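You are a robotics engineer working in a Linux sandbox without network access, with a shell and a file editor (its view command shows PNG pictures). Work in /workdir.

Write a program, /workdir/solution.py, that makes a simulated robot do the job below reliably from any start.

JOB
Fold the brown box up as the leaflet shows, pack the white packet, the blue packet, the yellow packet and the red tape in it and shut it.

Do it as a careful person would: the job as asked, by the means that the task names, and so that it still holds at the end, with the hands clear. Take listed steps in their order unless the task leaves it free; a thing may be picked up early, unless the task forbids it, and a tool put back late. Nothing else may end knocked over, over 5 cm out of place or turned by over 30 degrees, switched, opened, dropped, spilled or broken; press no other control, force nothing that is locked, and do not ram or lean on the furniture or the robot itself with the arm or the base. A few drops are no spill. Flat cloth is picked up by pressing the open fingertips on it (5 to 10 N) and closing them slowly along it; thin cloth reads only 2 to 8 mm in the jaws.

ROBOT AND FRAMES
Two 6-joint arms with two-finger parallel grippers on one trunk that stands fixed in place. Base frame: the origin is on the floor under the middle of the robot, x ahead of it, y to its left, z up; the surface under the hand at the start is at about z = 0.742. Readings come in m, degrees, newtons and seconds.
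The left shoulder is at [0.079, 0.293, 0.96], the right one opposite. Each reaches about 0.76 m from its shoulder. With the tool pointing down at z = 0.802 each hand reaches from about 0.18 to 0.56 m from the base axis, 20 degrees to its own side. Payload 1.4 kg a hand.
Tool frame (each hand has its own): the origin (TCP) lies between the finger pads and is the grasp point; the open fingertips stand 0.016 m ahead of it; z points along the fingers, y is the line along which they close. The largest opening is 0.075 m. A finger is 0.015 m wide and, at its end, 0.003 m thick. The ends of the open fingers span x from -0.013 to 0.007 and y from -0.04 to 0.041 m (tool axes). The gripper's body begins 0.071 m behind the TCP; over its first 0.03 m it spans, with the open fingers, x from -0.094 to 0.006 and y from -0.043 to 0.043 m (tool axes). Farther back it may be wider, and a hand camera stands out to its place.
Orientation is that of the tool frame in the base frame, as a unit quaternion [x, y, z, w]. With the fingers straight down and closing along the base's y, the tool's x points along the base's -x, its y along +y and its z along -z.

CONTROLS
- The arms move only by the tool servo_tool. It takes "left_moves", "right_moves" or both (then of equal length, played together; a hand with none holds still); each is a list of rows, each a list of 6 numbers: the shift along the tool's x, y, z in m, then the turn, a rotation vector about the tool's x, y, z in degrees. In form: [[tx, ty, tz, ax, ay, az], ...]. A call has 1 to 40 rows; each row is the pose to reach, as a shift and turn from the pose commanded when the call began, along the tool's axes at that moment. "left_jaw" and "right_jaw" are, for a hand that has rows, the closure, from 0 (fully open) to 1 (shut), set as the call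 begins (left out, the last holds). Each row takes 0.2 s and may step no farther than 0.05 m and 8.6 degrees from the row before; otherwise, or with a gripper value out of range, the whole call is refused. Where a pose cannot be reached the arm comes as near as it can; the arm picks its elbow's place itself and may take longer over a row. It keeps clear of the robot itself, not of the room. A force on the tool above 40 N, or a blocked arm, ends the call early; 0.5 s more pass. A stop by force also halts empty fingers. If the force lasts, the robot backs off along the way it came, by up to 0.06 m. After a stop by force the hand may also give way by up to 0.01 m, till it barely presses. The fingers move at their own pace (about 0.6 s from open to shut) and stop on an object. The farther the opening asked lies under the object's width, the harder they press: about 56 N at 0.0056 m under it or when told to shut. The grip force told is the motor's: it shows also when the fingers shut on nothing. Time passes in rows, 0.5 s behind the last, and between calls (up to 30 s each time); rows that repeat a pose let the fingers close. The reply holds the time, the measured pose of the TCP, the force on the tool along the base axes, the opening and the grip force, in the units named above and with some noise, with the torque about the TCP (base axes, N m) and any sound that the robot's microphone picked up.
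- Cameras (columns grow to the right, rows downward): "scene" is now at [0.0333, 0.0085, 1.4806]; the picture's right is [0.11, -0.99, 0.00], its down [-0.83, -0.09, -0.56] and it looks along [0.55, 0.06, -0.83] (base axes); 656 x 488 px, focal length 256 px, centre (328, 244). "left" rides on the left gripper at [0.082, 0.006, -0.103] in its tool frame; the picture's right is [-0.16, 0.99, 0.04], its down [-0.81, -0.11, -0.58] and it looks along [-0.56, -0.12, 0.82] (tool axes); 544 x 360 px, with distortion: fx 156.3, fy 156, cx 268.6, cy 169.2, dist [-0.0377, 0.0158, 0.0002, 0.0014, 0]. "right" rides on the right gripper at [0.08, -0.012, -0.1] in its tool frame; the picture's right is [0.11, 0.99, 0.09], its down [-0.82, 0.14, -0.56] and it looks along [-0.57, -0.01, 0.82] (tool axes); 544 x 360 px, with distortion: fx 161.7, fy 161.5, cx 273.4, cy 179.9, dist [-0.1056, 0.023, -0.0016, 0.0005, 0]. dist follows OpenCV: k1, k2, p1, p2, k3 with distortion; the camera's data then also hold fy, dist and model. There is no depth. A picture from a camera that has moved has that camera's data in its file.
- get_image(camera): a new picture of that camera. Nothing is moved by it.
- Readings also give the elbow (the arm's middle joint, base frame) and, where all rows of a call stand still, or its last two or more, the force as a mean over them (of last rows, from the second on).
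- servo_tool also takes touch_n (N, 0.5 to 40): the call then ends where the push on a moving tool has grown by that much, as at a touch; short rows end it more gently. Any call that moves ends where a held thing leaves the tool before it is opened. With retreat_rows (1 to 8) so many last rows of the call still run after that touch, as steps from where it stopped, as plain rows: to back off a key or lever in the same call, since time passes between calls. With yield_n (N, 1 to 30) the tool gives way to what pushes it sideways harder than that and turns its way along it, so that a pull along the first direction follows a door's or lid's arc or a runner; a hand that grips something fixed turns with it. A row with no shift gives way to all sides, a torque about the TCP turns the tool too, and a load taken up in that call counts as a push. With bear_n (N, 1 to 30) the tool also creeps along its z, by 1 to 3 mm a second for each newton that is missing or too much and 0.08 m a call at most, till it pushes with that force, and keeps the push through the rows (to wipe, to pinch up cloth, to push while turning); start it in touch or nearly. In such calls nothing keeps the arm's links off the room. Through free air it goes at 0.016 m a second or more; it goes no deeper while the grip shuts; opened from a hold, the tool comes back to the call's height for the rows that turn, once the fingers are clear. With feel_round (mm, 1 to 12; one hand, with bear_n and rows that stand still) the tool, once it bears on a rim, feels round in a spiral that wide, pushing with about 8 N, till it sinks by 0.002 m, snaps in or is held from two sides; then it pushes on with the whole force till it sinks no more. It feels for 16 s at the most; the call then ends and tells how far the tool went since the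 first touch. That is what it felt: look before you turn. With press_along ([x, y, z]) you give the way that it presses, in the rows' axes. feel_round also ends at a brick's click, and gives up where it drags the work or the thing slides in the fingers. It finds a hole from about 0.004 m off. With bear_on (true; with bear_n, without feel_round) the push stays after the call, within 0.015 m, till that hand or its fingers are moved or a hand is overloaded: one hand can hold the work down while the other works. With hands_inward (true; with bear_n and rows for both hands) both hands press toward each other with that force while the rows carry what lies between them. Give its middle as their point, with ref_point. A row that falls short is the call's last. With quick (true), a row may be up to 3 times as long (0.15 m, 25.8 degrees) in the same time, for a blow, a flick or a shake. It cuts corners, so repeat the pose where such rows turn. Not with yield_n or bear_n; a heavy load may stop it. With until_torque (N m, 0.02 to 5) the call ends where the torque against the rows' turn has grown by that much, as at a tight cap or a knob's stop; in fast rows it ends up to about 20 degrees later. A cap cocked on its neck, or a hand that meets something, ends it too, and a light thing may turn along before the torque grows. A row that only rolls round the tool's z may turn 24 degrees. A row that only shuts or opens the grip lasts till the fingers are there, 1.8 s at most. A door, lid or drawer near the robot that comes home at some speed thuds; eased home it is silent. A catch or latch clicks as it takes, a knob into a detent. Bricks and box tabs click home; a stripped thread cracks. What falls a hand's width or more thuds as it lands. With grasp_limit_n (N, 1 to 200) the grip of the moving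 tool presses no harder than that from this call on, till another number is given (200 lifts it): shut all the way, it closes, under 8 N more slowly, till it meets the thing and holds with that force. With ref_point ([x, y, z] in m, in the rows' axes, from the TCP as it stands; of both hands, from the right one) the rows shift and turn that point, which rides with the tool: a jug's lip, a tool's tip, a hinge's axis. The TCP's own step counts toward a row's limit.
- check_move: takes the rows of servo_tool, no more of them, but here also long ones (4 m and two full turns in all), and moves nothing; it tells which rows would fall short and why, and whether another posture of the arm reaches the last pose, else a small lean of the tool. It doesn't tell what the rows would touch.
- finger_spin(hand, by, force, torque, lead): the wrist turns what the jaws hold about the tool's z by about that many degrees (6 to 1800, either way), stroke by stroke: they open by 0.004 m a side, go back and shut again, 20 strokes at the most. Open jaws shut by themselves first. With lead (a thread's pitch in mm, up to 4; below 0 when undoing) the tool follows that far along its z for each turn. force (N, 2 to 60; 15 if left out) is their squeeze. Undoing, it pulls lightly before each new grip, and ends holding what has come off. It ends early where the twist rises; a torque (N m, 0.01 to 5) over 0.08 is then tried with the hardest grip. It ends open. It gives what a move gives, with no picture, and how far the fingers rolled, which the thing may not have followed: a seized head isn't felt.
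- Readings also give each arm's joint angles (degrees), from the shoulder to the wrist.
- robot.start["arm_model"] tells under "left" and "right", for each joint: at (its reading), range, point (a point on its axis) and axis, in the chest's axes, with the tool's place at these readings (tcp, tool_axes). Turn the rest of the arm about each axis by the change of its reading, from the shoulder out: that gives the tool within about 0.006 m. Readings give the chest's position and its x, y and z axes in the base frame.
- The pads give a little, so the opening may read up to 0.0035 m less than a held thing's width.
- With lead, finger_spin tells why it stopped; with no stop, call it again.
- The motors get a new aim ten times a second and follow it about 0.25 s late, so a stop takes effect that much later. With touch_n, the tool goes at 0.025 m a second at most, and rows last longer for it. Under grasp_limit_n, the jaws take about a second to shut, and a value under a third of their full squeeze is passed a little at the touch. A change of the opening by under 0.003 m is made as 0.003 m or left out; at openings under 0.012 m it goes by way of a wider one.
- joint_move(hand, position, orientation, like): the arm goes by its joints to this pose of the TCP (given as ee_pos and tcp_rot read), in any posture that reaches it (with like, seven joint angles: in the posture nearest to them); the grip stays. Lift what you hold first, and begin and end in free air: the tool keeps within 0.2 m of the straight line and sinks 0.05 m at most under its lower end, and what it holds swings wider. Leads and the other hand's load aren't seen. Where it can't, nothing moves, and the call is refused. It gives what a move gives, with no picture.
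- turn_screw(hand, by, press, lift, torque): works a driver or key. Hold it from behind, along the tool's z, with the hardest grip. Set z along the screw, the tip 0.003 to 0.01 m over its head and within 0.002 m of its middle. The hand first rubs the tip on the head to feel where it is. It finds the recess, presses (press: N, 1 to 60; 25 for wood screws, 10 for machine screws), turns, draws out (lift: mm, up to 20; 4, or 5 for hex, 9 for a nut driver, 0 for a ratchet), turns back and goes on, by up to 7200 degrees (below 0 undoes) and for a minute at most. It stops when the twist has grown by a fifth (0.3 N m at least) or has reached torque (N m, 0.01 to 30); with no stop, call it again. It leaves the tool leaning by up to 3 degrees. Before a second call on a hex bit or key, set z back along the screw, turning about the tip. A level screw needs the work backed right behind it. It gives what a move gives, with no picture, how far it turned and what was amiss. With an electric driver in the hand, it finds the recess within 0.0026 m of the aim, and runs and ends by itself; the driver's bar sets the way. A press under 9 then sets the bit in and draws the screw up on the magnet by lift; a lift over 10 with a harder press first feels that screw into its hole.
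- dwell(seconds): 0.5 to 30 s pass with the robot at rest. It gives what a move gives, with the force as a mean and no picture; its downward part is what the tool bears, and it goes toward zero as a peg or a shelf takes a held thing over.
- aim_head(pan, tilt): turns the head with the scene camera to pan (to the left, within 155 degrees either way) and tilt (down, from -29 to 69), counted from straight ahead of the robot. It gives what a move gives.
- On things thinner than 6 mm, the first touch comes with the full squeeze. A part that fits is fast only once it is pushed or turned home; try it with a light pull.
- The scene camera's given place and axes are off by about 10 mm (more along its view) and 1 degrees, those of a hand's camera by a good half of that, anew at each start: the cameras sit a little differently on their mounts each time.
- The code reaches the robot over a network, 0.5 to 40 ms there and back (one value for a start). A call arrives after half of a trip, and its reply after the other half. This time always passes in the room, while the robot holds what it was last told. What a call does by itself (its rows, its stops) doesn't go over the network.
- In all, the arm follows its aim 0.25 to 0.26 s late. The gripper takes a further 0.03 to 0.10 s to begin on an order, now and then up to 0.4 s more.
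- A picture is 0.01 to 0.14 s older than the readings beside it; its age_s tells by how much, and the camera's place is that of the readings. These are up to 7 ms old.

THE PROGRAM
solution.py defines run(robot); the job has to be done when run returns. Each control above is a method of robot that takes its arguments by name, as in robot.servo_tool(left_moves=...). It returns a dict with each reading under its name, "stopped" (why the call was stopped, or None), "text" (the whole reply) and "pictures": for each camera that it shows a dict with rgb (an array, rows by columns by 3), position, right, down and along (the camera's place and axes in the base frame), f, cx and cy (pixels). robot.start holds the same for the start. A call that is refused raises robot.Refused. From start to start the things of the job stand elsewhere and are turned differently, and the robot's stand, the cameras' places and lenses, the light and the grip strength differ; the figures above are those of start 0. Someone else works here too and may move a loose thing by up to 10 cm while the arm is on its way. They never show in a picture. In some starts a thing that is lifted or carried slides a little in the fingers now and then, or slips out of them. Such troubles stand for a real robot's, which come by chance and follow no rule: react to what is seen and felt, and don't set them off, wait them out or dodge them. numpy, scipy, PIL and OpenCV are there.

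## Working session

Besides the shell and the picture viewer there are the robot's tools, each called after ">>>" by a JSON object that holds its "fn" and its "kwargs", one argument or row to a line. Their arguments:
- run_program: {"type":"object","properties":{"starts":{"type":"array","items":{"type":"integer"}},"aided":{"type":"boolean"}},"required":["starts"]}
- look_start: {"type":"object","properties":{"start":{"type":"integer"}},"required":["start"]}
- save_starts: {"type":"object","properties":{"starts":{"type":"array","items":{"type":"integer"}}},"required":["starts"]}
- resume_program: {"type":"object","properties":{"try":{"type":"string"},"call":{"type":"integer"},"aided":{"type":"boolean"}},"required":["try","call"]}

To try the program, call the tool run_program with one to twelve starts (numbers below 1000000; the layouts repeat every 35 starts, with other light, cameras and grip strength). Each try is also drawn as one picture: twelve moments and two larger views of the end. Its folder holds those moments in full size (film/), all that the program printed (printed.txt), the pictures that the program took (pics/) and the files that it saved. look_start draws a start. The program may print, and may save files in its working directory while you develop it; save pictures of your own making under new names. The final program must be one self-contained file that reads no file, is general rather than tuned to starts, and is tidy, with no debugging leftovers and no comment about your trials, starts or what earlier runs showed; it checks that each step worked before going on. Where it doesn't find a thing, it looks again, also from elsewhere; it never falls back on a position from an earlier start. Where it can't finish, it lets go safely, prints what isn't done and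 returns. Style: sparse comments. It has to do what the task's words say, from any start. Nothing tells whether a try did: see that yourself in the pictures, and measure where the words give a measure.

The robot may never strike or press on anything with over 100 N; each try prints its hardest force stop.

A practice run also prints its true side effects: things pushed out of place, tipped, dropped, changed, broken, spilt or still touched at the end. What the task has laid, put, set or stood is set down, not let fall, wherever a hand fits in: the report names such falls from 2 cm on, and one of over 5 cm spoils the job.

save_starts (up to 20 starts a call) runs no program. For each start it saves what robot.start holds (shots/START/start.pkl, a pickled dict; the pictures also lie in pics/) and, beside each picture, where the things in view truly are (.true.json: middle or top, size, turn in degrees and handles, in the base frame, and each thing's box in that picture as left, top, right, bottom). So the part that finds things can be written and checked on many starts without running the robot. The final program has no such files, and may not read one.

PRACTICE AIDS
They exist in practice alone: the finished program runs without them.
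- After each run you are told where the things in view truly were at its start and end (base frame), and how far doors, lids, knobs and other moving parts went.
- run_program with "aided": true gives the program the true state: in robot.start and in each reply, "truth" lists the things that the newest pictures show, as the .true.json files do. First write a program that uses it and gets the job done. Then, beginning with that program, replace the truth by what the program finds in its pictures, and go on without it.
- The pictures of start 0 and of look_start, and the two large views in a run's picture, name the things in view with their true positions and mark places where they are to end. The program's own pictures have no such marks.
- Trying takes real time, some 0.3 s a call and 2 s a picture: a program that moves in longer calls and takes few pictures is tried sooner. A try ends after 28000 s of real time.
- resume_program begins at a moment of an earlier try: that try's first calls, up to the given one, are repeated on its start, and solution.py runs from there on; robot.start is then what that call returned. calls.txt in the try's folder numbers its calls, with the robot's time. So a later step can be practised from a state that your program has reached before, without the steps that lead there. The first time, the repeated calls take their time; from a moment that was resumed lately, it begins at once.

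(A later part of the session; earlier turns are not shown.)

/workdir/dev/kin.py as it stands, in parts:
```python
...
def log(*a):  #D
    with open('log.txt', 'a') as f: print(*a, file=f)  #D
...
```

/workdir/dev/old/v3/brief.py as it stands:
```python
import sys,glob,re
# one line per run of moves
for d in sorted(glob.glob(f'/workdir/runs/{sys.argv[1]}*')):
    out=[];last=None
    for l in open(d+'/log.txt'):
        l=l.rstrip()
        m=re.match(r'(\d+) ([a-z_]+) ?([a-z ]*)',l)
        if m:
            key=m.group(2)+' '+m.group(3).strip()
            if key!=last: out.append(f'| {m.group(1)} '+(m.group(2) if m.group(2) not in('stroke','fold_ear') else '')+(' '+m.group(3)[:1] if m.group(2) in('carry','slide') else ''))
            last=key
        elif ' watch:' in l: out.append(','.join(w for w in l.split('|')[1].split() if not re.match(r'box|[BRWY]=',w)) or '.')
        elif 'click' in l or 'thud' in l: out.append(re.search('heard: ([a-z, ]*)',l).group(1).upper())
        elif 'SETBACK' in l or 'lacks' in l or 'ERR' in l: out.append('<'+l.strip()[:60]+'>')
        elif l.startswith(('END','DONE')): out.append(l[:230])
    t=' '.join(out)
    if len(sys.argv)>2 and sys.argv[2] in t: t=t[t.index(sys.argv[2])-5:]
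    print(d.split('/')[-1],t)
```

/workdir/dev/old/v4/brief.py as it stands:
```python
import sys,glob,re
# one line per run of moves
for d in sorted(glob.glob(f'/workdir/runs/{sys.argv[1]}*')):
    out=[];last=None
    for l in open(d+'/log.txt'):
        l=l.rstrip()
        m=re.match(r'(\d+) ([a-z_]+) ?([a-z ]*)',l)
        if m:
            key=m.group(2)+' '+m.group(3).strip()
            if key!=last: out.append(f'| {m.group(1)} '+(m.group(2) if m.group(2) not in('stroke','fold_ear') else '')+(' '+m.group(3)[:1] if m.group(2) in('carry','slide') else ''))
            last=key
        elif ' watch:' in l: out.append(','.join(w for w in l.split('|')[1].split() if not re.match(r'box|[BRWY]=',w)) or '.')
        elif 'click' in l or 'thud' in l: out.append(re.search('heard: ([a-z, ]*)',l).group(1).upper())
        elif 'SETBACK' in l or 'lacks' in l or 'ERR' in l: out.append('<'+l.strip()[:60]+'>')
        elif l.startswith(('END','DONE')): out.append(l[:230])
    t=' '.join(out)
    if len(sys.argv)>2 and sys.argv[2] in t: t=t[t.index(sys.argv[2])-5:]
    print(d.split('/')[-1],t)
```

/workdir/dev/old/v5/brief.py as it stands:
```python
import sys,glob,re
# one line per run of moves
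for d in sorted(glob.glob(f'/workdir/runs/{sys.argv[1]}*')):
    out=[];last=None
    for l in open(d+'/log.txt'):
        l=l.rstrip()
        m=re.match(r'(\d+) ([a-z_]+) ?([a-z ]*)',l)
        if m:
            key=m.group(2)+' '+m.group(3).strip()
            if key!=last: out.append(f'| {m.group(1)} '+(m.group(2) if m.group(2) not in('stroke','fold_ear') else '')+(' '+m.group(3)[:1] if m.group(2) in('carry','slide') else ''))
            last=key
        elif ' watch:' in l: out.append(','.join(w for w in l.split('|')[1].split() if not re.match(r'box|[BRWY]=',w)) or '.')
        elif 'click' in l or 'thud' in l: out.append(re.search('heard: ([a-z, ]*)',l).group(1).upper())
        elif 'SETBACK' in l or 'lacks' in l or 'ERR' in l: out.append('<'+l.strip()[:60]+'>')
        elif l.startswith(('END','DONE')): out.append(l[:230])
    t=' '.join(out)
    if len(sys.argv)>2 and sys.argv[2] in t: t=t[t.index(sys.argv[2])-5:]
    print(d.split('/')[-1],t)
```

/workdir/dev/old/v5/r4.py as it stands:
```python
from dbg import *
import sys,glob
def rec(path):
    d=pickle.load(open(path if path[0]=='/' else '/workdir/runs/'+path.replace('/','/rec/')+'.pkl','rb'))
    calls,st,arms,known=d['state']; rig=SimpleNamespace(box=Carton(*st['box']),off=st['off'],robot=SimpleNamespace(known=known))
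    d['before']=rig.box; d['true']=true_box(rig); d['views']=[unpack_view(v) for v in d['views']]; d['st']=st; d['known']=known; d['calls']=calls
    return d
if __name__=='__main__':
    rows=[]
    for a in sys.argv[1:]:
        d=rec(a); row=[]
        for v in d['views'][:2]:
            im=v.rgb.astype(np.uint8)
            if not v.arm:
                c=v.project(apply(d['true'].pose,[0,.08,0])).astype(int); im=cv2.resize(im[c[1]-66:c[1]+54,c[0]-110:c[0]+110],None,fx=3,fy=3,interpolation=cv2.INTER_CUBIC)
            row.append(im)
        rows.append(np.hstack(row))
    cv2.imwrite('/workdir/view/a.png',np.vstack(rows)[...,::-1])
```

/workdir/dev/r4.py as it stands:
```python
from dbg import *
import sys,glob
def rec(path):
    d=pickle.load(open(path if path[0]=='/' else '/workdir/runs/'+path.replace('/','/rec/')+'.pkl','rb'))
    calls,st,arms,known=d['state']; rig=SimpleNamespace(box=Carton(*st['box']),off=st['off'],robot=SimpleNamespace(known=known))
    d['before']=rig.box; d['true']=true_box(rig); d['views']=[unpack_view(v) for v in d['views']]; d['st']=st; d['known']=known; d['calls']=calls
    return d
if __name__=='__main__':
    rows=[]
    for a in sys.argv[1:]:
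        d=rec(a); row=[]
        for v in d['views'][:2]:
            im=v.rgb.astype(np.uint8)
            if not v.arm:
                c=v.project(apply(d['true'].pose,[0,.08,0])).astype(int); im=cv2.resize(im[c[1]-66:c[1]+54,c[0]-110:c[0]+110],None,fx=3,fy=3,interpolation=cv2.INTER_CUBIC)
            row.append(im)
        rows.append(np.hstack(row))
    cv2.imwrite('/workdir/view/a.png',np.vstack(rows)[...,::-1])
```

```bash
cd /workdir/runs; awk '/stroke left wing/{f=1} f' 101_start206/log.txt | cut -c1-170| sed 's/ [BRWY]=[-0-9,\/]*//g' | awk '/stroke right wing/{f=1} f' | head -60
```

```text
544 stroke right wing 165 r(30,0,12,26)1.0
  553 held -19,6,31,32: r 94,224,19 e6,1,3 F2,-0,25 o55.8 | box401,-35/175 Lw=98
  559 see2 0.78 Rw=8/0?8
  562 see3 0.79 Rw=6/0
562 stroke right wing 165 r(30,0,12,26)1.0
  571 held -24,5,24,30: r 93,221,18 e5,-2,3 F1,-1,26 o54.3 | box399,-35/174
  577 see2 0.80 Rw=9/0!?7
  580 see3 0.80 Rw=7/0
580 stroke right wing 165 r(30,0,12,26)0.8
  587 held -23,5,25,31: r 94,222,18 e6,-1,3 F2,-0,26 o54.6 | box397,-36/174
  593 see2 0.78 Rw=6/0?8
  596 see3 0.79 Rw=6/0
596 stroke right wing 165 r(30,0,12,22)0.6
  604 held -22,5,29,28: r 97,221,16 e8,-2,3 F2,-1,26 o55.8 | box395,-37/174
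  610 see2 0.79 Rw=8/0?8
  614 see3 0.82 Rw=1/0
614 drag  l(0,180,0,90)1.0 [420.9 -40.  175.8]
  622 see2 0.74
622 stroke right wing 165 r(-15,0,12,26)1.0
  630 held -18,5,32,32: r 98,265,19 e9,-3,3 F0,-1,27 o56.4 | box419,-36/175 Lw=97
  636 see2 0.82 moved4,6/0 Rw=9/0!?7
  638 see3 0.82 moved2,6/0 Rw=5/0
638 stroke right wing 165 r(-15,0,12,30)1.0
  646 held -21,6,26,34: r 91,267,20 e4,-1,3 F2,-1,27 o54.9 | box419,-38/175
  652 see2 0.81 Rw=7/0?8
  654 see3 0.81 Rw=5/0
654 stroke right wing 165 r(-15,0,12,30)1.0
  663 held -19,6,27,35: r 95,267,21 e8,-1,4 F2,-1,26 o55.2 | box417,-38/175
  669 see2 0.80 Rw=10/0!?7
  671 see3 0.81 Rw=6/0
671 stroke right wing 165 r(-15,0,12,26)0.9
  680 held -22,6,28,33: r 97,266,19 e9,-2,4 F1,-1,26 o57.3 | box415,-40/174
  686 see2 0.79 Rw=9/0!?7
  688 see3 0.82 Rw=5/0
688 drag  l(-40,180,0,90)1.0 [ 401.   -38.5 -176.2]
  697 see2 0.72
697 stroke right wing 165 r(0,180,-12,30)1.0
  707 held -23,6,23,35: r 93,255,20 e6,2,4 F1,0,25 o54.9 | box399,-34/-177
  713 see2 0.84 Rw=8/0?8
  715 see3 0.83 Rw=2/0
715 drag  r(-40,0,15,90)1.0 [420.9 -40.  175.8]
  723 see2 0.75
723 stroke right wing 165 r(0,0,12,30)0.9
  730 held -19,6,29,36: r 95,250,21 e7,-3,4 F1,-1,27 o56.7 | box420,-36/176
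  736 see2 0.79 Rw=8/0!?7
  738 see3 0.76 Rw=6/0
738 stroke right wing 165 r(-15,0,12,30)1.0
  747 held -21,6,26,35: r 92,267,20 e5,-1,4 F1,0,26 o54.6 | box419,-38/176
  753 see2 0.80 Rw=9/0!?7
  755 see3 0.78 Rw=6/0
755 stroke right wing 165 r(0,0,12,30)0.9
  764 held -19,6,27,35: r 94,251,20 e7,-2,4 F1,-1,27 o54.6 | box417,-39/176
  770 see2 0.80 Rw=10/0!?7
  773 see3 0.79 Rw=6/0
773 stroke right wing 165 r(0,0,12,26)1.0
  783 held -24,5,25,31: r 95,250,18 e7,-3,3 F1,-2,27 o54.9 | box415,-41/175
  789 see2 0.83 Rw=10/0!?7
  793 see3 0.81 Rw=8/0
793 drag  l(-40,180,0,90)1.0 [ 401.   -38.5 -176.2]
  801 see2 0.69
```

```bash
cd /workdir/runs; head -4 101_start206/log.txt; awk '/stroke left wing/{f=1} /stroke right wing/{f=0} f' 101_start206/log.txt | cut -c1-150| sed 's/ [BRWY]=[-0-9,\/]*//g' | grep -v see3 | head -24; tail -9 101_start206/log.txt | cut -c1-150; cd ../dev; rm -f ../view/a.png; python3 r4.py 101_start206/636; python3 brief.py 101 | cut -c1-1100
```

```text
blank 0.65
table 0.76 0.47 [ 228.1 -157.3  742.     0.     0.    -5. ] [346.4 -52.7   0.    0.    0.   -2. ]
table 0.96 0.64 [ 211.1 -164.8  737.4    0.     0.    -4.2] [333.4 -44.6   0.    0.    0.   -1. ]
survey 15 [0.3 0.6 0.7 0.9 1.  1.7 1.3 0.9 0.5 1.2 1.3 0.9 0.7 0.9 0.3] [ 367.5 -144.7  738.9] [  0.    0.  179.1]
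481 stroke left wing 165 r(-30,180,22,30)0.0
  487 held -22,5,26,34: r -94,227,20 e-7,4,2 F-3,-1,19 o56.1 | box405,-36/176 Lw=12
  493 see2 0.81 Lw=11/12?8
495 stroke left wing 165 r(0,0,0,30)0.2
  502 held -22,2,27,30: r -88,255,16 e-0,2,-0 F-0,0,23 o55.8 | box403,-35/175 Lw=58
  508 see2 0.81 Lw=38/31?6
511 stroke left wing 165 r(0,0,0,30)0.7
  524 held -28,1,-7,14: r -70,254,8 e-3,1,0 F-4,-0,20 o24.6 | Lw=120
  530 see2 0.81 Lw=74/70
530 stroke left wing 165 r(0,0,0,30)1.0
  538 held -53,1,-29,7: r -47,252,4 e3,-1,-1 F0,0,24 o25.2 | Lw=165
  544 see2 0.78 Lw=98/98
  793 see3 0.81 Rw=8/0
793 drag  l(-40,180,0,90)1.0 [ 401.   -38.5 -176.2]
  801 see2 0.69
801 stroke right wing 165 r(0,180,-12,30)1.0
  811 held -19,6,28,36: r 96,254,21 e9,1,4 F0,1,25 o55.2 | box400,-36/-177 Rw=17
  817 see2 0.84 Rw=21/17?5
  820 see3 0.79 Rw=19/17
END 820 Failed("the right wing doesn't stay folded") {} [('work', 2288), ('fold_lid', 2237), ('crease', 2196)]
DONE 824 1906.2
101_start175 END 41 NoWay('no hand gets at the left side') {'reach': 80938, 'table': 369} [('crease', 2194), ('do', 2155), ('act', 2139), ('stroke', 1557), ('first', 1113)] DONE 41 0
101_start177 | 42  +Rw=76,Ls=9/10 +Ls=26/26 +++moved16,2/1,RBe=-47/0!?13,Rw=77/-0!,Ls=35/34[0.53] +++RBe=-47/0!,Rw=90/-0!,Ls=64/64[0.56] | 120 lay_over RBe=-47/0!,Ls=85/85 | 135 drag . . | 151  <SETBACK the left hand was stopped> Rs=3/0?7,Rw=-2/0?8 +Rs=-1/0 | 169 drag . | 179  Rs=16/14 Rs=28/28 Rs=49/50 Rs=64/65 | 241 lay_over Rs=87/88,RFe=-11/-12,RBe=-12/-12 | 256  LFe=90/92 | 272 drag moved7,-2/-1 | 282  RFe=91/92 | 297  LBe=92/89 | 312  RBe=95/90 | 328  +in=1/3 +moved-1,11/0,in=10/9 +in=16/15 | 381 raise_front fw=40/39 | 399 crease_top fw=10/10,top=63/55!,in=-5/6! | 411 roll_front CLICK, CLICK . | 461 drag . | 469  +Lw=13/13 +Lw=37/34 +moved7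,-5/-5,Lw=43/38 Lw=80/78 Lw=97/99 | 557  Rw=28/21 Rw=45/40 Rw=80/79 Rw=96/95 | 617  +flap=28/24 flap=52/48 | 650 raise_back bw=44/40,lid=6,flap=56 | 675 carry r . . | 694 carry w . . | 714 carry y . . | 733 carry b . . | 752 shut bw=91/90,lid=43/44,flap=56/55,RBe=86/90 bw=94/90,lid=64/67,flap=54/55 +bw=94/88,lid=87/94,flap=102/85!?32,LBe=87/90 DONE 796 1682.5
101_start181 | 39  Rs=20/20 Rs=33/33 Rs=56/61 Rs=65/67 | 102 lay_over Rs=84/85 | 115 drag . | 123  +Ls=-0/1 +Ls=6/7 +Ls=26/26 moved14,1/0,Ls=34/33 Ls=63/64 | 212 lay_over +Ls=81/81 +Ls=83/82 | 243  LFe=90/90 | 258  RFe=87/89 | 273  LBe=90/90 | 287  RBe=1/92! RBe=-1/94! +RBe=95/95 | 337  +in=10/6 +in=11/7 +in=18/14 | 387 raise_front fw=38/39 | 404 crease_top fw=11/10,top=32/49!,in=25/8! | 418 roll_front <SETBACK the inner wall jams> moved5,22/1,fw=50/52,top=36/50!,in=28/13!,Rs=72/84!,RBe=104/94! +fw=52/52,top=33/50!,in=32/13!,Rs=82/84,RBe=103/94! <SETBACK the inner wall jams> moved6,13/2,fw=50/52,top=32/51!,in=39/18!,RBe=103/94! +fw=51/52,top=29/51!,in=43/18!,RBe=103/94! | 505 drag top=29/51!,in=44/18!,RBe=102/94! | 513 roll_front fw=85/90,top=80/78,in=105/101 | 555 lock_front CLICK, CLICK . | 567  +Lw=16/15 +Lw=31/29 Lw=78/76 Lw=98/98 | 633 drag . | 641  Rw=31/26 Rw=45/41 Rw=77/77 Rw=97/95 | 703  +flap=29/25 flap=52/51 | 735 raise_back bw=41/40,lid=9,flap=54 | 757 carry r . . | 774 carry b . . | 793 carry y . . | 811 slide w . | 823 carry w . . | 843 carry w . . | 861 shut bw=92/90,l
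101_start189 | 40  +Ls=13/14 +Ls=29/25 +moved19,2/0,Ls=34/32 Ls=62/59 | 114 lay_over Ls=89/88,LFe=-13/-14,LBe=-13/-14 | 128 drag . | 136  +Rs=13/13 +moved-7,1/-1,Rs=22/22 moved-11,0/-1,Rs=28/29 Rs=52/51 Rs=65/64 | 214 lay_over Rs=86/87,RFe=-10/-10,RBe=-12/-10 | 227 drag . | 235  LFe=92/91 | 250  Rs=77/80,RFe=89/91 | 266  LBe=87/86 | 281  RBe=97/91 | 297  +in=6/2 +in=10/7 +in=11/7 | 348 raise_front fw=41/38 | 363 crease_top moved0,8/0,fw=10/10,top=65/51!,in=-9/6! | 376 roll_front CLICK, CLICK . | 424 drag . | 432  +Lw=11/14 +Lw=28/30 +moved8,-4/-3,Lw=45/39 Lw=85/80 Lw=97/97 | 517 drag . | 526  +Rw=5/0 +Rw=3/0 +Rw=5/0 +Rw=4/0 | 592 drag . | 600  +Rw=12/10 +Rw=30/27 Rw=69/69 Rw=95/94 | 669  +flap=26/25 flap=59/57 | 701 raise_back bw=41/40,lid=9,flap=56 | 725 carry r . . | 742 carry w . . | 759 carry b . . | 776 carry y . . | 795 shut bw=94/90,lid=40/43,flap=55,RBe=89/90?5,LBe=81/90! POSE!-0,6/-0,bw=97/90,lid=63/68,flap=55/57,LBe=81/90! +moved-4,-35/1,bw=48/48,lid=35/36,flap=81,LBe=88/86 POSE!-2,4/1,bw=90/84,lid=52/59,flap=80 POSE!-1,5/0,bw=97/90,lid=62/68,flap=81/82 in=100/99,bw=88,lid=
101_start196 | 40  +Ls=6/8 +Ls=11/12 +Ls=21/23 +moved15,2/1,Ls=25/26 +moved20,-1/1,Ls=33/31 Ls=63/61 | 147 lay_over Ls=86/84 | 159 drag . . | 175  +Rs=10/9 Rs=21/23 moved-9,2/-1,Rs=30/30 Rs=54/55 Rs=65/66 | 258 lay_over Rs=85/86 | 273  LFe=89/91 | 289  Rs=74/79,RFe=88/89 | 305  LBe=93/90 | 318  RBe=94/90 | 333  +in=5/-0 +in=6/1 +moved2,11/0,in=16/4! | 386 raise_front fw=38/38,top=0/10!,in=16/6! | 404 crease_top moved0,6/-0,fw=10/10,top=55/50,in=1/5 | 418 roll_front +fw=86/90,top=82/79,in=106/100,Rs=89/89 | 466 lock_front CLICK, CLICK . | 473 drag . | 481 drag . | 490  +Lw=13/13 +Lw=39/33 Lw=73/68 Lw=96/96 | 558  +Rw=6/0 +Rw=19/14 Rw=37/33 Rw=67/68 Rw=94/94 | 636  +flap=19/15 +flap=38/35 flap=60/57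 | 683 raise_back bw=39/40,lid=10/9,flap=58 | 705 carry r . . | 723 carry w . . | 743 carry b . . | 762 carry y . . | 779 shut bw=91/90,lid=44/44,flap=57/57,RBe=85/90,LBe=84/90 bw=91/90,lid=68/68,flap=57/57 +bw=91/88,lid=90/94,flap=72/85! bw=47/88!,lid=40/94!,flap=35/85!?7[0.59] bw=33/88!,lid=59/94!,flap=38/85!?8 +bw=92/88,lid=89/94,flap=72/85! bw=56/88!,lid=25/94!,flap=51/85!?32 bw=24/88!?2
101_start197 | 38  Rs=15/14 Rs=23/22 Rs=37/36 Rs=63/66 | 94 lay_over moved7,-0/-0,Rs=85/86,RFe=-10/-9 | 110 drag . | 118  +Ls=-1/0 +Ls=-2/0 +Ls=-2/1 | 165 drag . . | 181  +Ls=8/11 +Ls=18/20 +Ls=31/33 Ls=61/60 | 246 lay_over Ls=86/85 | 261  LFe=92/91 | 276  RFe=88/89 | 291  LBe=87/88 | 306  RBe=92/91 | 321  +in=3/6 +in=13/12 | 351 raise_front fw=39/38 | 368 crease_top fw=8/10,top=61/51!,in=-1/7! | 382 roll_front <SETBACK the inner wall jams> moved-0,12/0,fw=57/52,top=31/52!,in=34/13!,Ls=89/86,LFe=91/91 +fw=50/52,top=41/52!,in=27/13! fw=87/90,top=89/79!,in=99/100 | 465 lock_front CLICK, CLICK . | 475 drag . | 483  +Lw=12/14 +Lw=35/31 Lw=79/75 Lw=99/98 | 550 drag . | 559  Rw=24/21 +Rw=35/35 Rw=69/68 Rw=96/96 | 628  +flap=16/19 +flap=26/31 flap=54/55 | 674 raise_back bw=41/40,lid=9,flap=59 | 697 carry r . . | 716 carry w . . | 735 carry b . . | 754 carry y . . | 764 slide y . | 776 carry y . . | 795 shut bw=90/90,lid=44/44,flap=56 bw=89/90,lid=72/70,flap=53/55 ++moved-2,-39/-0,bw=46/48,lid=40/38,flap=80/84 moved0,7/0,bw=89/83,lid=56/62,flap=83/84 moved0,-7/-0,bw=86/88,lid=74/72,flap=82/8
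101_start200 | 39  +Rs=16/16 Rs=25/26 moved-8,1/0,Rs=30/30 <SETBACK the right hand was stopped> moved-10,3/-1,Rs=35/36 +Rs=37/36 Rs=60/62 | 124 lay_over Rs=85/86,RFe=-10/-9,RBe=-10/-10 | 139  +Ls=4/6 +Ls=21/23 +moved18,5/1,Ls=28/30 Ls=61/60 | 215 lay_over Ls=86/85 | 229 drag . . | 245  LFe=87/91 | 257  Rs=75/79,RFe=90/89 | 273  LBe=90/90 | 287  RBe=97/93 | 302  +in=2/-0 +in=8/6 +in=12/11 | 351 raise_front fw=40/38 | 367 crease_top moved2,7/-0,fw=5/10,top=55/51,in=9/6 | 379 roll_front CLICK, CLICK . | 424 drag . | 432  +Lw=13/16 +Lw=31/28 +moved9,-4/-4,Lw=39/37 Lw=85/81 Lw=101/98 | 525  Rw=4/0?8 <travel lacks -0.5 4 right [4.  0.7]> Rw=4/0 <travel lacks -0.5 4 right [0.7 1.7]> Rw=4/0?8 <travel lacks -0.7 4 right [4.  0.5]> Rw=4/0 <travel lacks -0.7 4 right [0.5 1.8]> +Rw=3/0 | 574 drag . | 582  +Rw=4/0 | 598 drag . | 606  +Rw=9/9 +Rw=29/26 +Rw=35/35 Rw=67/68 Rw=95/95 | 688  +flap=20/17 +flap=37/37 flap=56/56 | 733 raise_back bw=41/40,lid=8,flap=56 | 756 carry r . . | 774 carry w . . | 793 carry b . . | 810 carry y . . | 829 shut moved0,-6/-0,bw=90/90,lid=43/43,flap=57 bw=89/90,lid=69/
101_start206 | 40  <SETBACK the right hand was stopped> Ls=6/8?7 +Ls=6/8 +Ls=24/24 +moved15,4/1,Ls=28/28 <SETBACK the right hand was stopped> moved13,1/1,Ls=35/34?20 +Ls=36/34 Ls=65/65 | 126 lay_over +Ls=85/86 | 144 drag . | 153  +Rs=16/15 Rs=30/30 Rs=60/60 | 202 lay_over Rs=86/87,RFe=-11/-11,RBe=-11/-11 | 216  LFe=89/90 | 230 drag . | 239  moved-26,4/-5 RFe=87/89 | 267  LBe=91/91 | 281  RBe=94/90 | 297  +in=-4/0 +in=-4/1 +in=4/11 +moved-5,14/2,in=5/12 +in=17/21 | 385 raise_front fw=41/36 | 402 crease_top moved3,7/-0,fw=3/10,top=43/52!,in=29/9! | 414 roll_front +fw=87/90,top=83/78,in=106/101 | 466 lock_front CLICK, CLICK . | 473 drag . | 481  +Lw=15/12 +Lw=36/31 Lw=74/70 Lw=98/98 | 544  +Rw=6/0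 +Rw=7/0 +Rw=6/0 +Rw=1/0 | 614 drag . | 622  +moved2,6/0,Rw=5/0 +Rw=5/0 +Rw=6/0 +Rw=5/0 | 688 drag . | 697  +Rw=2/0 | 715 drag . | 723  +Rw=6/0 +Rw=6/0 +Rw=6/0 +Rw=8/0 | 793 drag . | 801  +Rw=19/17 END 820 Failed("the right wing doesn't stay folded") {} [('work', 2288), ('fold_lid', 2237), ('crease', 2196)] DONE 824 1906.2
```

View /workdir/view/a.png

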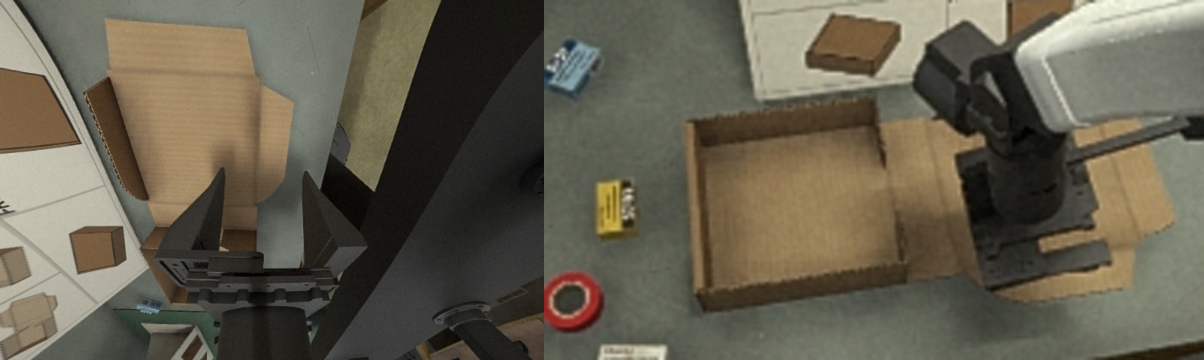

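```bash
cd /workdir/dev; cat > fs.py <<'E'
import sys,glob,re
from collections import defaultdict
S={'right side':'Rs','left side':'Ls','inner wall':'in','right wing':'Rw','left wing':'Lw','flap':'flap'}
res=defaultdict(list)
for r in sys.argv[1:]:
  for d in sorted(glob.glob(f'/workdir/runs/{r}*')):
    T=open(d+'/log.txt').read(); ang=defaultdict(float)
    for blk in re.split(r'\n(?=\d+ [a-z])',T):
        m=re.match(r'(\d+) stroke ([a-z ]+) \d+ ([lr])\(([-\d,]+)\)',blk)
        before=dict(ang)
        for k,a,b in re.findall(r'\b(Rs|Ls|in|Rw|Lw|flap)=(-?\d+)(?:/(-?\d+))?',blk): ang[k]=float(b or a)
        if m and before.get(S[m.group(2)],0)<9:
            k=S[m.group(2)]; al,fl,le,ti=m.group(4).split(',')
            res[k,m.group(3),int(fl),int(le)].append(f'{d.split("start")[1]}:{ang[k]:.0f}')
for k in sorted(res): print(k,' '.join(res[k]))
E
python3 fs.py 099 100 101
```

```text
('Ls', 'l', 0, -30) 159:7 159:23
('Ls', 'r', 0, 0) 150:6 150:10 152:9 154:11 189:14 200:6 200:23
('Ls', 'r', 0, 12) 147:0 147:22 197:0
('Ls', 'r', 0, 22) 169:9 181:1 181:7 181:26 197:0 197:1 197:11
('Ls', 'r', 180, 0) 161:8 161:21 177:10 196:8 196:12 206:8 206:24
('Ls', 'r', 180, 12) 145:19 147:4 149:12
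('Ls', 'r', 180, 22) 141:14
('Lw', 'r', 0, 0) 141:11 145:15 149:16 150:9 152:16 154:14 159:8 159:12 161:12 177:13 189:14 196:13 197:14 200:16
('Lw', 'r', 180, -22) 181:15
('Lw', 'r', 180, 22) 206:12
('Rs', 'l', 180, 0) 161:9 196:9
('Rs', 'l', 180, 12) 177:0 200:16 206:15
('Rs', 'r', 0, 0) 141:19 145:14 147:7 147:22 149:9 152:20 169:8 169:19 181:20 189:13
('Rs', 'r', 0, 12) 154:20 177:14
('Rs', 'r', 180, 0) 150:14 159:20 197:14
('Rw', 'r', 0, 0) 141:24 150:18 181:26 189:10 197:21 200:9
('Rw', 'r', 0, 12) 154:15 177:21 189:0 189:0 189:0 189:0 196:0 196:14 200:0 200:0 200:0 200:0 206:0 206:0 206:0 206:0 206:0 206:0 206:0 206:0 206:0 206:0 206:0 206:0
('Rw', 'r', 0, 22) 39:0 152:11 161:11
('Rw', 'r', 180, -12) 206:0 206:17
('Rw', 'r', 180, 0) 39:16
('flap', 'r', 180, 0) 39:50 150:15 152:25 154:24 161:16 177:24 181:25 189:25 196:15 197:19 200:17
('in', 'l', 0, -12) 141:0 141:7 141:10 159:3 159:4 161:17 196:1 197:12 200:6 200:11 206:11
('in', 'l', 0, 0) 145:6 145:14 149:3 149:7 149:12 154:7 154:12 161:2 161:7 189:2 189:7 196:-0
('in', 'r', 0, -22) 169:8 169:8 169:9 169:8
('in', 'r', 0, -12) 150:5 169:5 169:9 169:8 169:9 169:8 189:7 196:4 197:6
('in', 'r', 0, 0) 150:0 152:3 152:5 152:10 169:0 169:6 169:10 177:3 177:9 181:6 181:7 181:14 200:-0 206:0 206:1
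```

```bash
cd /workdir/dev; cat pack.py; ls ../runs/101_start175/st ../runs/101_start175/rec; head -8 /tmp/mock/0/log.txt
```

```text
from fold import *

# ---------------------------------------------------------------- moving things

HANDY = np.array([0.42, -0.02])  # where both arms get at the box best


class Packer(Folder):
    def free(self, thing):
        """The room around a thing on the table."""
        others = np.vstack([self.clutter({thing.name}), self.box.cloud(), self.leaflet])
        return min(cdist(thing.cloud[::3, :2], others[:, :2]).min(), self.on_table(thing.cloud))

    def slots(self, thing):
        """Places for a thing in the free quarters of the box, with their costs."""
        others, places = self.clutter({thing.name}), []
        for corner, spin in product(corners(*INSIDE.T, [0])[:, :2], range(0, 360, 30 if thing.round else 90)):
            half = np.sign(corner) * np.roll(thing.size[:2], spin // 90) / 2
            inner, outer = INSIDE.mean(0) + half + 3 * np.sign(corner), corner - half
            for shares in product((0.6, 0), repeat=2):
                pose = self.box.pose @ frame(np.r_[inner + shares * (outer - inner), CARD / 2] * MM, turn(spin * UP))
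                if cdist(thing.moved(pose @ invert(thing.pose)).cloud, others).min() > 0.005:
                    places.append((-0.3 * sum(shares), pose))
        return places

    def spots(self, thing, swept=()):
        """Free places for a thing on the table, with their costs."""
        arm = min(self.arms, key=lambda arm: np.linalg.norm(arm.points[0] - self.box.pose[:3, 3]) - 0.06 * (arm is self.left))
        disc, places = Thing(thing.name, np.eye(4), (72, 72, 20)), []
        for place in corners(np.arange(0.05, 0.5, 0.025), np.arange(0.36, -0.37, -0.025), [0]):
            pose = self.table @ frame(place)
            if all(cdist([pose[:2, 3]], points[:, :2]).min() > 0.055 for points in swept) and self.free(disc.moved(pose)) > 0.01:
                cost = max(np.linalg.norm((pose[:3, 3] - arm.points[0])[:2]), 0.42) - place[1] / 2
                places.append((10 * cost, pose))
        places = sorted(places, key=lambda entry: entry[0])[:16]
        return [(cost, pose @ frame(axes=turn(spin * UP))) for cost, pose in places for spin in range(0, 360, 30)]

    def carries(self, thing, places):
        """Ways to take a thing by two of its sides and set it down at one of the places."""
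        def take(grip):
            stance = grip.at(thing.pose[:3, 3] + 0.004 * UP, opening=min(grip.width + grip.play, 0.075))
            stance = stance.shifted(grip.axes[:, 2] * [1, 1, 0] * grip.ahead)
            return [stance.shifted(0.045 * UP), stance, stance.but(opening=grip.width).shifted(lift)]

        def put(way):
            end = grip.path[1].but(pose=way.motion @ grip.path[1].pose, opening=grip.width + 0.007)
            over = [grip.path[2].but(pose=blend(grip.path[2].pose, end.shifted(lift).pose, share)) for share in (0, 0.25, 0.5, 0.75, 1)]
            return [*over, end.shifted(lift / 2), end]

        lift, grips, tried = (self.box.pose[2, 3] + 0.068 - thing.pose[2, 3]) * UP, [], []
        for arm, spin, lean, play in product(self.arms, range(0, 360, 30 if thing.round else 90), (0, 14, 24, 34, 44), (0.024, 0.011)):
            width = thing.size[1 - spin // 90 % 2] * MM
            grips.append(Poke(arm=arm, axes=thing.pose[:3, :3] @ turn(spin * UP) @ turn(-lean * EY) @ DOWN, width=width, play=play, lean=lean,
                              dbg=(spin, lean),  #D
                              ahead=0.005 if lean < 40 else -0.012, cost=lean / 60 + 10 * width - 50 * play))
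        for grip in self.ranked(grips, take, {thing.name, "floor"}):
            tried.append((grip.arm, grip.lean))
            if tried.count(tried[-1]) <= 4:
                ways = [Poke(arm=grip.arm, grip=grip, motion=pose @ invert(thing.pose), cost=cost) for cost, pose in places]
                yield from self.ranked(ways, put, {thing.name, "floor"})

    def carry(self, name, places):
        """Takes a thing to one of the places that a function gives for it."""
        way = first(self.carries(self.things[name], places(self.things[name])), "the " + name)
        yield way, way.grip

        def holding():
            return abs(arm.opening - way.grip.width) < 0.006

        def set_down(stance):
            self.move({arm: stance.shifted(-0.002 * UP).pose}, speed=0.05, wait=1); self.say('set', arm)
            self.go(arm, stance, grasp_limit_n=200, wait=2)
            self.go(arm, stance.shifted(0.066 * UP), speed=0.06)

        arm, before = way.arm, self.things[name].pose
        self.park(self.other(arm))
        self.travel(arm, way.grip.path[0])
        if name not in self.watch(still=True) or np.any(np.greater(gap(before, self.things[name].pose), (0.008, 10))):
            return
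        motion = self.things[name].pose @ invert(before)
        above, start, raised = (stance.but(pose=motion @ stance.pose) for stance in way.grip.path)
        self.go(arm, above, start.shifted(0.024 * UP))
        self.settle(arm, arm.goal)
        self.go(arm, start.but(pose=frame(-0.024 * UP) @ arm.goal), speed=0.04, wait=1); self.say('down', arm)
        if arm.pose[2, 3] > start.pose[2, 3] + 0.008:
            raise Setback(f"the fingers came down on the {name}")
        self.go(arm, start, jaws={arm: 0}, grasp_limit_n=10, wait=6); self.say('grip', arm)
        self.unsettled.add(name)
        for leg in ([raised], way.path[1:-2], way.path[-2:-1]):
            if not holding() or self.move({arm: [stance.pose for stance in leg]}, speed=0.06, wait=1)["stopped"]:
                if holding():
                    self.move({arm: [frame((raised.pose - arm.pose)[2, 3] * UP) @ arm.pose, raised.pose]}, speed=0.06)
                if holding():
                    set_down(start)
                raise Setback(f"the {name} is not carried off")
            self.say('leg', arm)  #D
        set_down(way.path[-1])
        self.unsettled.remove(name)
        self.things[name] = self.things[name].moved(way.motion @ invert(motion))
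        self.watch()

    def slide(self, name):
        """Draws a thing that is too far off to be gripped nearer with a fingertip."""
        def path(way):
            stance = way.at(way.place, 0 if thing.round else 4)
            end = stance.but(pose=frame(way.shift) @ stance.pose, push=stance.push[:3] - 0.5 * stance.push[2] * unit(way.shift))
            return [stance.shifted(0.03 * UP), stance, end, end.shifted(0.03 * UP)]

        thing, ways = self.things[name], []
        for arm, swerve, length in product(self.arms, (0, -25, 25, -50, 50), (0.09, 0.05)):
            shift = turn(swerve * UP) @ unit((arm.points[0] - thing.pose[:3, 3]) * [1, 1, 0]) * length
            if min(self.free(thing.moved(frame(shift * share))) for share in (0.25, 0.5, 0.75, 1)) > min(self.free(thing) - 0.002, 0.008):
                place = thing.pose[:3, 3] + (thing.size[2] - 8 * thing.round) * MM * UP + 0.004 * unit(shift)
                for way in self.pokes(place, (35, 45, 55, 62, 68), (0, -90, 90), arms=[arm]):
                    way.shift, way.cost = shift, way.cost + abs(swerve) / 60 - 10 * length
                    ways.append(way)
        way = first(self.ranked(ways, path, {name}), "the " + name)
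        yield way

        self.park(self.other(way.arm))
        self.land(way.arm, *way.path[:2]); self.say('on', way.arm)
        self.go(way.arm, way.path[2], speed=0.03); self.say('slid', way.arm)
        self.leave(way.arm, way.path[3])
        self.things[name] = thing.moved(frame(way.shift))
        self.watch()

    def awkwardness(self, pose):
        return np.linalg.norm(pose[:2, 3] - HANDY) + 0.002 * gap(pose, frame(axes=turn(180 * UP)))[1]

    def blocking(self, swept):
        """The things that the box would come too near to on its way."""
        middles = np.array([thing.pose[:2, 3] for thing in self.things.values()]).reshape(-1, 2)
        now, least = (cdist(middles, points[:, :2]).min(1) for points in (swept[0], np.vstack(swept)))
        return [name for name, near in zip(self.things, least < np.minimum(now - 0.003, 0.05)) if near and not self.packed(self.things[name])]

    def courses(self):
        """Courses on which the box could slide elsewhere, handiest end first, each with what it sweeps."""
        start, found = self.box.pose, []
        shape = apply(invert(start), self.box.cloud()[::3])
        front = apply(invert(self.table), self.leaflet)[:, 0].min()
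        for x, y, yaw in product(np.arange(0.1, 0.25, 0.02), np.arange(-0.04, 0.29, 0.03), range(-24, 33, 8)):
            end = self.table @ frame([x, y, CARD / 2 * MM], turn((180 + yaw) * UP))
            local = apply(invert(self.table) @ end, shape)
            if local[:, 0].max() > front - 0.012 or local[:, 1].max() > TABLE[2, 1] * MM:
                continue
            course = [blend(start, end, share) for share in np.linspace(0, 1, 4)]
            swept = [apply(pose, shape) for pose in course]
            found.append((self.awkwardness(end) + gap(start, end)[0] / 4 + 0.08 * len(self.blocking(swept)), course, swept))
        return [entry[1:] for entry in sorted(found, key=lambda entry: entry[0])]

    def drag(self, course):
        """Slides the box by one of its raised sides."""
        def path(way):
            grip = way.around(self.box.bent({way.name: way.tilt}), way.name, 30)
            moved = [grip.but(pose=pose @ invert(course[0]) @ grip.pose, box=Carton(pose, grip.box.angles)) for pose in course]
            start, end = grip.but(opening=0.04), moved[-1].but(opening=0.04)
            return [start.backed(0.05), start, *moved, end, end.backed(0.05)]

        ways = [Straddle(**vars(way), name=name) for name in SIDES if self.box.angles[name] > 45
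                for way in self.straddles(name, (0, -40, 40), (0, -15, 15, -30, 30), np.minimum(self.box.angles[name] + np.array([15, 5]), 90))]
        way = first(self.ranked(ways, path, SIDES), "the box's sides")
        yield way

        self.park(self.other(way.arm))
        self.travel(way.arm, way.path[0])
        self.go(way.arm, way.path[1])
        self.go(way.arm, way.path[2], wait=3); self.say('pinched', way.arm)
        self.go(way.arm, *way.path[3:-2], speed=0.05); self.say('dragged', way.arm)
        self.place(Carton(course[-1], self.box.angles))
        self.go(way.arm, way.path[-2], wait=2)
        self.go(way.arm, way.path[-1])
        self.watch()
../runs/101_start175/rec:
41.pkl

../runs/101_start175/st:
41.pkl
0 stroke right side 150 r(50,180,0,26)1.0
0 stroke right side 150 r(0,180,0,26)1.0
0 stroke right side 150 r(0,180,0,26)1.0
0 lay_over right side 150 r(0,180,0,22)1.0
0 drag  r(0,0,0,90)1.0 [ 436.3 -100.6  176. ]
0 stroke left side 150 r(36,0,0,30)1.0
0 stroke left side 150 r(36,0,0,30)1.0
0 stroke left side 150 r(0,180,12,30)1.0
```

```bash
cd /workdir/runs; for x in 181:418 197:382 177:411; do s=${x%:*}; c=${x#*:}; echo == $s; awk -v c="^$c roll" '$0~c{f=1} f{print} f&&/see/{exit}' 101_start$s/log.txt | cut -c1-170| sed 's/ [BRWY]=[-0-9,\/]*//g' | awk 'NR==1||NR==8||NR>12' | head -14; done
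```

```text
== 181
418 roll_front l(-25,0,-24,-46)1.0 r(0,0,20)0.9
  SETBACK the inner wall jams
== 197
382 roll_front l(0,0,-12,-46)1.0 r(30,-45,0)0.9
  410 roll -31,50,7,50: l -2,-83,50 e-2,-0,25 F-1,-2,12 o38.4 | LFe=103 Ls=88 Rs=87 in=32 top=69
== 177
411 roll_front l(0,0,-12,-46)1.0 r(30,0,35)1.0
  442 roll -31,31,6,31: l -1,-83,31 e-1,-0,7 F1,-2,6 o37.7 | LFe=93 Ls=90 RFe=93 Rs=90 in=32 top=98
  451 eased -7,11,2,11: l -0,-94,11 e-0,-0,2 F-0,1,8 o9.1 | in=106 top=74
  # 452 servo_tool  ['heard: click, click']
  452 eased -7,10,2,10: l -1,-94,10 e-1,-1,1 F-1,2,7 o9.4 | Ls=89 Rs=89 in=100 top=80
  453 eased -7,10,2,10: l -1,-94,10 e-1,-1,1 F-0,1,8 o9.4 |
  455 open -17,8,13,8: l 0,-94,8 e0,-1,1 F2,-1,1 o30.4 | LBe=88 in=99
  461 see2 0.81
```

```bash
cd /workdir/runs; for x in 181:418 197:382 177:411 196:418; do s=${x%:*}; c=${x#*:}; echo == $s; awk -v c="^$c roll" '$0~c{f=1} f{print} f&&/see/{exit}' 101_start$s/log.txt | cut -c1-170| sed 's/ [BRWY]=[-0-9,\/]*//g' | grep -v eased| head -11; done;  awk '/^513 roll/{f=1} f{print} f&&/see/{exit}' 101_start181/log.txt | cut -c1-150 | head -10
```

```text
== 181
418 roll_front l(-25,0,-24,-46)1.0 r(0,0,20)0.9
  448 roll -25,72,2,46: l 24,-84,59 e-1,2,4 F0,-4,2 o37.7 | box448,-186/-172 LFe=98 Ls=80 RFe=105 Rs=74 fw=91 in=12 top=45
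  449 roll -28,70,3,48: l 24,-83,59 e-1,1,6 F1,-3,3 o37.7 | LFe=99 RFe=107 Rs=75 fw=92 in=18
  450 roll -30,67,4,51: l 24,-83,59 e-1,1,8 F-0,-4,7 o37.7 | Ls=81 RFe=109 Rs=77 in=24 top=48
  451 roll -31,64,5,53: l 23,-82,58 e-2,1,11 F1,-4,8 o38.0 | LFe=100 Ls=82 RFe=111 Rs=79 in=26 top=52
  452 roll -32,62,5,55: l 23,-82,58 e-2,1,17 F0,-2,10 o37.7 | Ls=83 RFe=113 Rs=81 in=28 top=55
  453 roll -32,58,5,58: l 24,-82,58 e-1,1,22 F1,-5,11 o37.4 | Ls=84 RFe=114 Rs=83 fw=91 in=31 top=58
  SETBACK the inner wall jams
  459 see3 0.66 moved5,22/1 fw=50/52 top=36/50! in=28/13! Rs=72/84! RBe=104/94!
== 197
382 roll_front l(0,0,-12,-46)1.0 r(30,-45,0)0.9
  404 roll -25,70,2,43: l -1,-83,57 e-1,1,3 F1,-3,1 o38.6 | box448,-106/178 LFe=99 Ls=80 RFe=97 Rs=82 fw=90 in=10 top=51
  405 roll -29,66,3,44: l -1,-82,55 e-1,1,3 F0,-2,3 o38.4 | LFe=102 Ls=81 RFe=99 fw=92 in=17 top=53
  406 roll -30,63,5,47: l -1,-83,55 e-1,0,5 F1,-2,6 o38.4 | LFe=103 Ls=82 fw=91 in=22 top=54
  407 roll -31,60,6,48: l -2,-83,54 e-2,-0,8 F1,-2,8 o38.6 | Ls=83 Rs=83 in=27 top=57
  408 roll -31,55,7,48: l -2,-83,51 e-2,0,11 F2,-3,9 o38.4 | LFe=104 Ls=86 Rs=86 in=26 top=66
  409 roll -31,53,7,53: l -2,-83,53 e-2,0,18 F2,-3,10 o38.4 | top=68
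  410 roll -31,50,7,50: l -2,-83,50 e-2,-0,25 F-1,-2,12 o38.4 | LFe=103 Ls=88 Rs=87 in=32 top=69
  SETBACK the inner wall jams
  416 see3 0.78 moved-0,12/0 fw=57/52 top=31/52! in=34/13! Ls=89/86 LFe=91/91
== 177
411 roll_front l(0,0,-12,-46)1.0 r(30,0,35)1.0
  436 roll -26,68,1,42: l -1,-84,55 e-1,1,1 F1,-4,2 o37.7 | box391,-174/173 LFe=97 RFe=96 Rs=83 fw=90 in=7 top=53
  437 roll -30,63,1,41: l -1,-81,52 e-1,2,1 F1,-2,2 o37.7 | LFe=99 Ls=83 RFe=99 fw=91 in=14 top=59
  438 roll -31,60,4,44: l -1,-82,52 e-1,0,2 F1,-2,4 o37.7 | Ls=84 Rs=84 in=21 top=60
  439 roll -31,53,5,42: l -2,-82,48 e-2,0,2 F1,-1,6 o37.8 | Ls=86 RFe=98 Rs=86 in=24 top=71
  440 roll -32,52,5,45: l -2,-83,48 e-2,0,8 F0,-2,8 o37.7 | Ls=87 Rs=87 in=25 top=72
  441 roll -32,50,6,49: l -2,-83,49 e-2,0,15 F2,-4,8 o37.4 | LFe=98 Ls=88 in=27 top=74
  442 roll -31,31,6,31: l -1,-83,31 e-1,-0,7 F1,-2,6 o37.7 | LFe=93 Ls=90 RFe=93 Rs=90 in=32 top=98
  443 roll -36,16,2,16: l -1,-79,16 e-1,5,2 F-1,1,3 o37.8 | LFe=92 RFe=92 fw=90 in=43
  448 more -35,10,3,10: l -0,-80,10 e-0,3,-5 F-7,7,-2 o38.2 | LFe=90 RFe=90 in=47 top=97
  449 squeezed -7,11,2,11: l 0,-93,11 e0,-0,-3 F0,1,-1 o8.5 | Ls=88 Rs=88 in=108 top=72
== 196
418 roll_front l(-45,0,0,-46)1.0 r(30,0,35)0.8
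  443 roll -27,69,0,43: l 43,-83,56 e-2,0,3 F1,-3,2 o37.8 | box404,-115/179 LFe=98 RFe=98 fw=91 in=6 top=51
  444 roll -30,63,1,41: l 42,-82,52 e-3,1,2 F0,-2,2 o37.8 | LFe=99 RFe=99 Rs=83 in=10 top=60
  445 roll -30,61,4,45: l 42,-83,53 e-3,-1,5 F0,-3,6 o37.8 | Ls=84 Rs=84 in=16 top=61
  446 roll -31,52,5,41: l 42,-83,47 e-3,-1,2 F2,-2,6 o37.8 | Ls=87 RFe=98 Rs=87 in=20 top=75
  447 roll -31,51,6,44: l 42,-84,47 e-3,-1,8 F0,-2,8 o37.8 | LFe=98 Ls=88 Rs=88 in=22 top=76
  448 roll -31,49,7,48: l 42,-84,49 e-3,-1,16 F-0,-3,10 o37.4 | in=26 top=77
  449 roll -35,22,2,22: l 42,-79,22 e-3,4,-1 F1,0,2 o37.8 | LFe=93 Ls=90 RFe=93 Rs=90 in=38 top=98
  450 roll -36,15,2,14: l 43,-79,15 e-2,4,2 F1,1,3 o37.8 | LFe=92 RFe=92 fw=90 in=44
  451 more -35,11,3,10: l 43,-80,11 e-2,3,-2 F-2,3,3 o37.8 | in=48
  452 squeezed -6,11,2,11: l 43,-93,11 e-2,-0,-1 F-2,2,-3 o8.6 | box404,-115/180 LFe=90 Ls=88 RFe=90 Rs=88 in=110 top=71
513 roll_front l(-45,0,0,-46)1.0 r(15,-45,20)0.5
  534 roll -27,68,1,41: l 44,-84,54 e-1,-0,1 F0,-2,1 o38.6 | box460,-82/-177 LFe=96 Ls=83 RFe=93 Rs=85 in=18 top=48
  535 roll -30,61,1,39: l 43,-82,50 e-2,-0,-0 F0,-0,1 o38.6 | LFe=98 RFe=95 in=23 top=57
  536 roll -32,55,4,39: l 44,-83,47 e-1,-1,-1 F1,-2,4 o38.6 | Ls=86 RFe=97 Rs=86 in=26 top=67
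  537 roll -31,52,6,41: l 43,-84,47 e-2,-2,2 F0,-2,5 o38.6 | RFe=96 in=32
  538 roll -30,48,7,41: l 44,-85,45 e-1,-3,6 F3,-4,8 o38.3 | LFe=97 Ls=87 in=39 top=68
  539 roll -37,26,2,26: l 44,-80,26 e-1,3,-7 F0,-0,3 o38.3 | LFe=92 Ls=90 RFe=92 Rs=90 fw=90 in=36 top=97
  540 roll -32,15,6,15: l 44,-84,15 e-1,-1,-8 F0,0,3 o38.0 | in=49 top=98
  541 roll -35,11,3,10: l 43,-81,10 e-2,2,-3 F1,0,2 o37.7 | LFe=91 RFe=91 in=48 top=97
  542 more -34,9,4,9: l 44,-82,9 e-1,1,-4 F-1,2,2 o38.0 | in=49 top=98
```

```bash
cd /workdir/runs; for d in 100* 101*; do awk -v d=$d '/^[0-9]+ [a-z]/{m=$1" "$2" "$3" "$4} /^  #/&&!/click/{print d, m, substr($0,1,125)}' $d/log.txt; done | cut -c1-180 | head -50; sed -n 1,40p ../dev/kin.py
```

```text
100_start141 165 stroke left side   # 174 servo_tool stopped in row 8 (right hand): the force on the tool passed its limit at 40 N (the readings are from after
100_start141 526 lay_over left wing   # 534 servo_tool stopped in row 7 (right hand): the held thing left the tool; the commanded pose is now the measured one []
100_start147 240 lay_over left side   # 246 servo_tool stopped in row 5 (right hand): the held thing left the tool; the commanded pose is now the measured one []
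100_start149 37 stroke right side   # 45 servo_tool stopped in row 13 (right hand): the force on the tool passed its limit at 40 N (the readings are from after
100_start149 516 lay_over left wing   # 525 servo_tool stopped in row 3 (right hand): the force on the tool passed its limit at 40 N (the readings are from after
100_start150 38 stroke right side   # 39 servo_tool  ['left hand out of reach, approached as far as the arm can: row 1 (row 1: joint 4 at its end (1 is at the 
100_start150 72 stroke right side   # 80 servo_tool stopped in row 1 (right hand): the force on the tool passed its limit at 40 N (the readings are from after 
100_start150 244 lay_over left side   # 255 servo_tool stopped in row 7 (right hand): the held thing left the tool; the commanded pose is now the measured one []
100_start150 277 fold_ear right front   # 294 servo_tool  ['left hand out of reach, approached as far as the arm can: row 22 (row 22: joint 4 at its end (1 is at t
100_start150 298 fold_ear left back   # 313 servo_tool  ['left hand out of reach, approached as far as the arm can: row 23 (row 23: joint 4 at its end (1 is at t
100_start150 505 stroke left wing   # 506 servo_tool  ['left hand out of reach, approached as far as the arm can: row 23 (row 23: joint 4 at its end (1 is at t
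100_start150 560 stroke right wing   # 561 servo_tool  ['left hand out of reach, approached as far as the arm can: row 24 (row 24: joint 4 at its end (1 is at t
100_start150 616 lay_over right wing   # 627 servo_tool stopped in row 3 (right hand): the force on the tool passed its limit at 40 N (the readings are from after
100_start150 666 stroke flap 97   # 667 servo_tool  ['left hand out of reach, approached as far as the arm can: row 23 (row 23: joint 4 at its end (1 is at t
100_start152 261 stroke inner wall   # 270 servo_tool stopped in row 1 (right hand): the held thing left the tool; the commanded pose is now the measured one []
100_start152 626 lay_over right wing   # 635 servo_tool stopped in row 4 (right hand): the held thing left the tool; the commanded pose is now the measured one []
100_start154 468 lay_over left wing   # 476 servo_tool stopped in row 7 (right hand): the held thing left the tool; the commanded pose is now the measured one []
100_start154 552 lay_over right wing   # 562 servo_tool stopped in row 9 (right hand): the held thing left the tool; the commanded pose is now the measured one []
100_start159 133 stroke left side   # 140 servo_tool stopped in row 2 (left hand): the force on the tool passed its limit at 40 N (the readings are from after 
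100_start161 92 stroke left side   # 101 servo_tool stopped in row 2 (right hand): the force on the tool passed its limit at 40 N (the readings are from after
100_start169 380 crease_top l(-12,0,-20,5)0.9    # 388 servo_tool stopped in row 26 (left hand): the arm was blocked (hand on something outside); the commanded pose is now 
100_start169 380 crease_top l(-12,0,-20,5)0.9    # 394 servo_tool  ['left hand out of reach, approached as far as the arm can: row 28 (row 28: joint 4 at its end (1 is at t
101_start177 151 stroke right side   # 158 servo_tool  ["left hand out of reach, approached as far as the arm can: row 7 (row 7: the arm would meet the robot's 
101_start177 151 stroke right side   # 159 servo_tool stopped in row 10 (left hand): the force on the tool passed its limit at 41 N (the readings are from after
101_start181 926 shut r(-36,0,180,0)0.9 l(35,0,180,0)1.0   # 932 servo_tool stopped in row 5 (left hand): the force on the tool passed its limit at 40 N (the readings are from afte
101_start181 967 shut r(-36,0,180,0)0.9 l(35,15,180,0)1.0   # 972 servo_tool stopped in row 5 (left hand): the force on the tool passed its limit at 114 N (the readings are from af
101_start189 862 shut r(-36,0,180,0)1.0 l(35,0,180,0)1.0   # 863 servo_tool stopped in row 4 (left hand): the held thing left the tool; the commanded pose is now the measured one [
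101_start196 365 stroke inner wall   # 375 servo_tool stopped in row 16 (right hand): the held thing left the tool; the commanded pose is now the measured one [
101_start200 87 stroke right side   # 96 servo_tool stopped in row 2 (right hand): the force on the tool passed its limit at 40 N (the readings are from after 
101_start206 40 stroke left side   # 48 servo_tool stopped in row 13 (right hand): the force on the tool passed its limit at 40 N (the readings are from after
101_start206 90 stroke left side   # 97 servo_tool stopped in row 2 (right hand): the force on the tool passed its limit at 40 N (the readings are from after 
101_start206 90 stroke left side   # 103 servo_tool  ['right hand out of reach, approached as far as the arm can: row 16 (row 16: joint 4 at its end (1 is at 
import heapq
from contextlib import suppress
from copy import copy
from functools import lru_cache, partial
from itertools import islice, product
from types import SimpleNamespace

import cv2
import numpy as np
from scipy import ndimage
from scipy.optimize import least_squares
from scipy.spatial import ConvexHull
from scipy.spatial.distance import cdist
from scipy.spatial.transform import Rotation

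MM = 0.001
EX, EY, UP = np.eye(3)


WHYS = {}  #D
def log(*a):  #D
    with open('log.txt', 'a') as f: print(*a, file=f)  #D
class Failed(Exception):
    pass


class NoWay(Failed):
    pass


class Setback(Failed):
    pass


# ---------------------------------------------------------------- geometry


def unit(v):
    v = np.asarray(v, float)
    return v / np.maximum(np.linalg.norm(v, axis=-1, keepdims=True), 1e-12)
```

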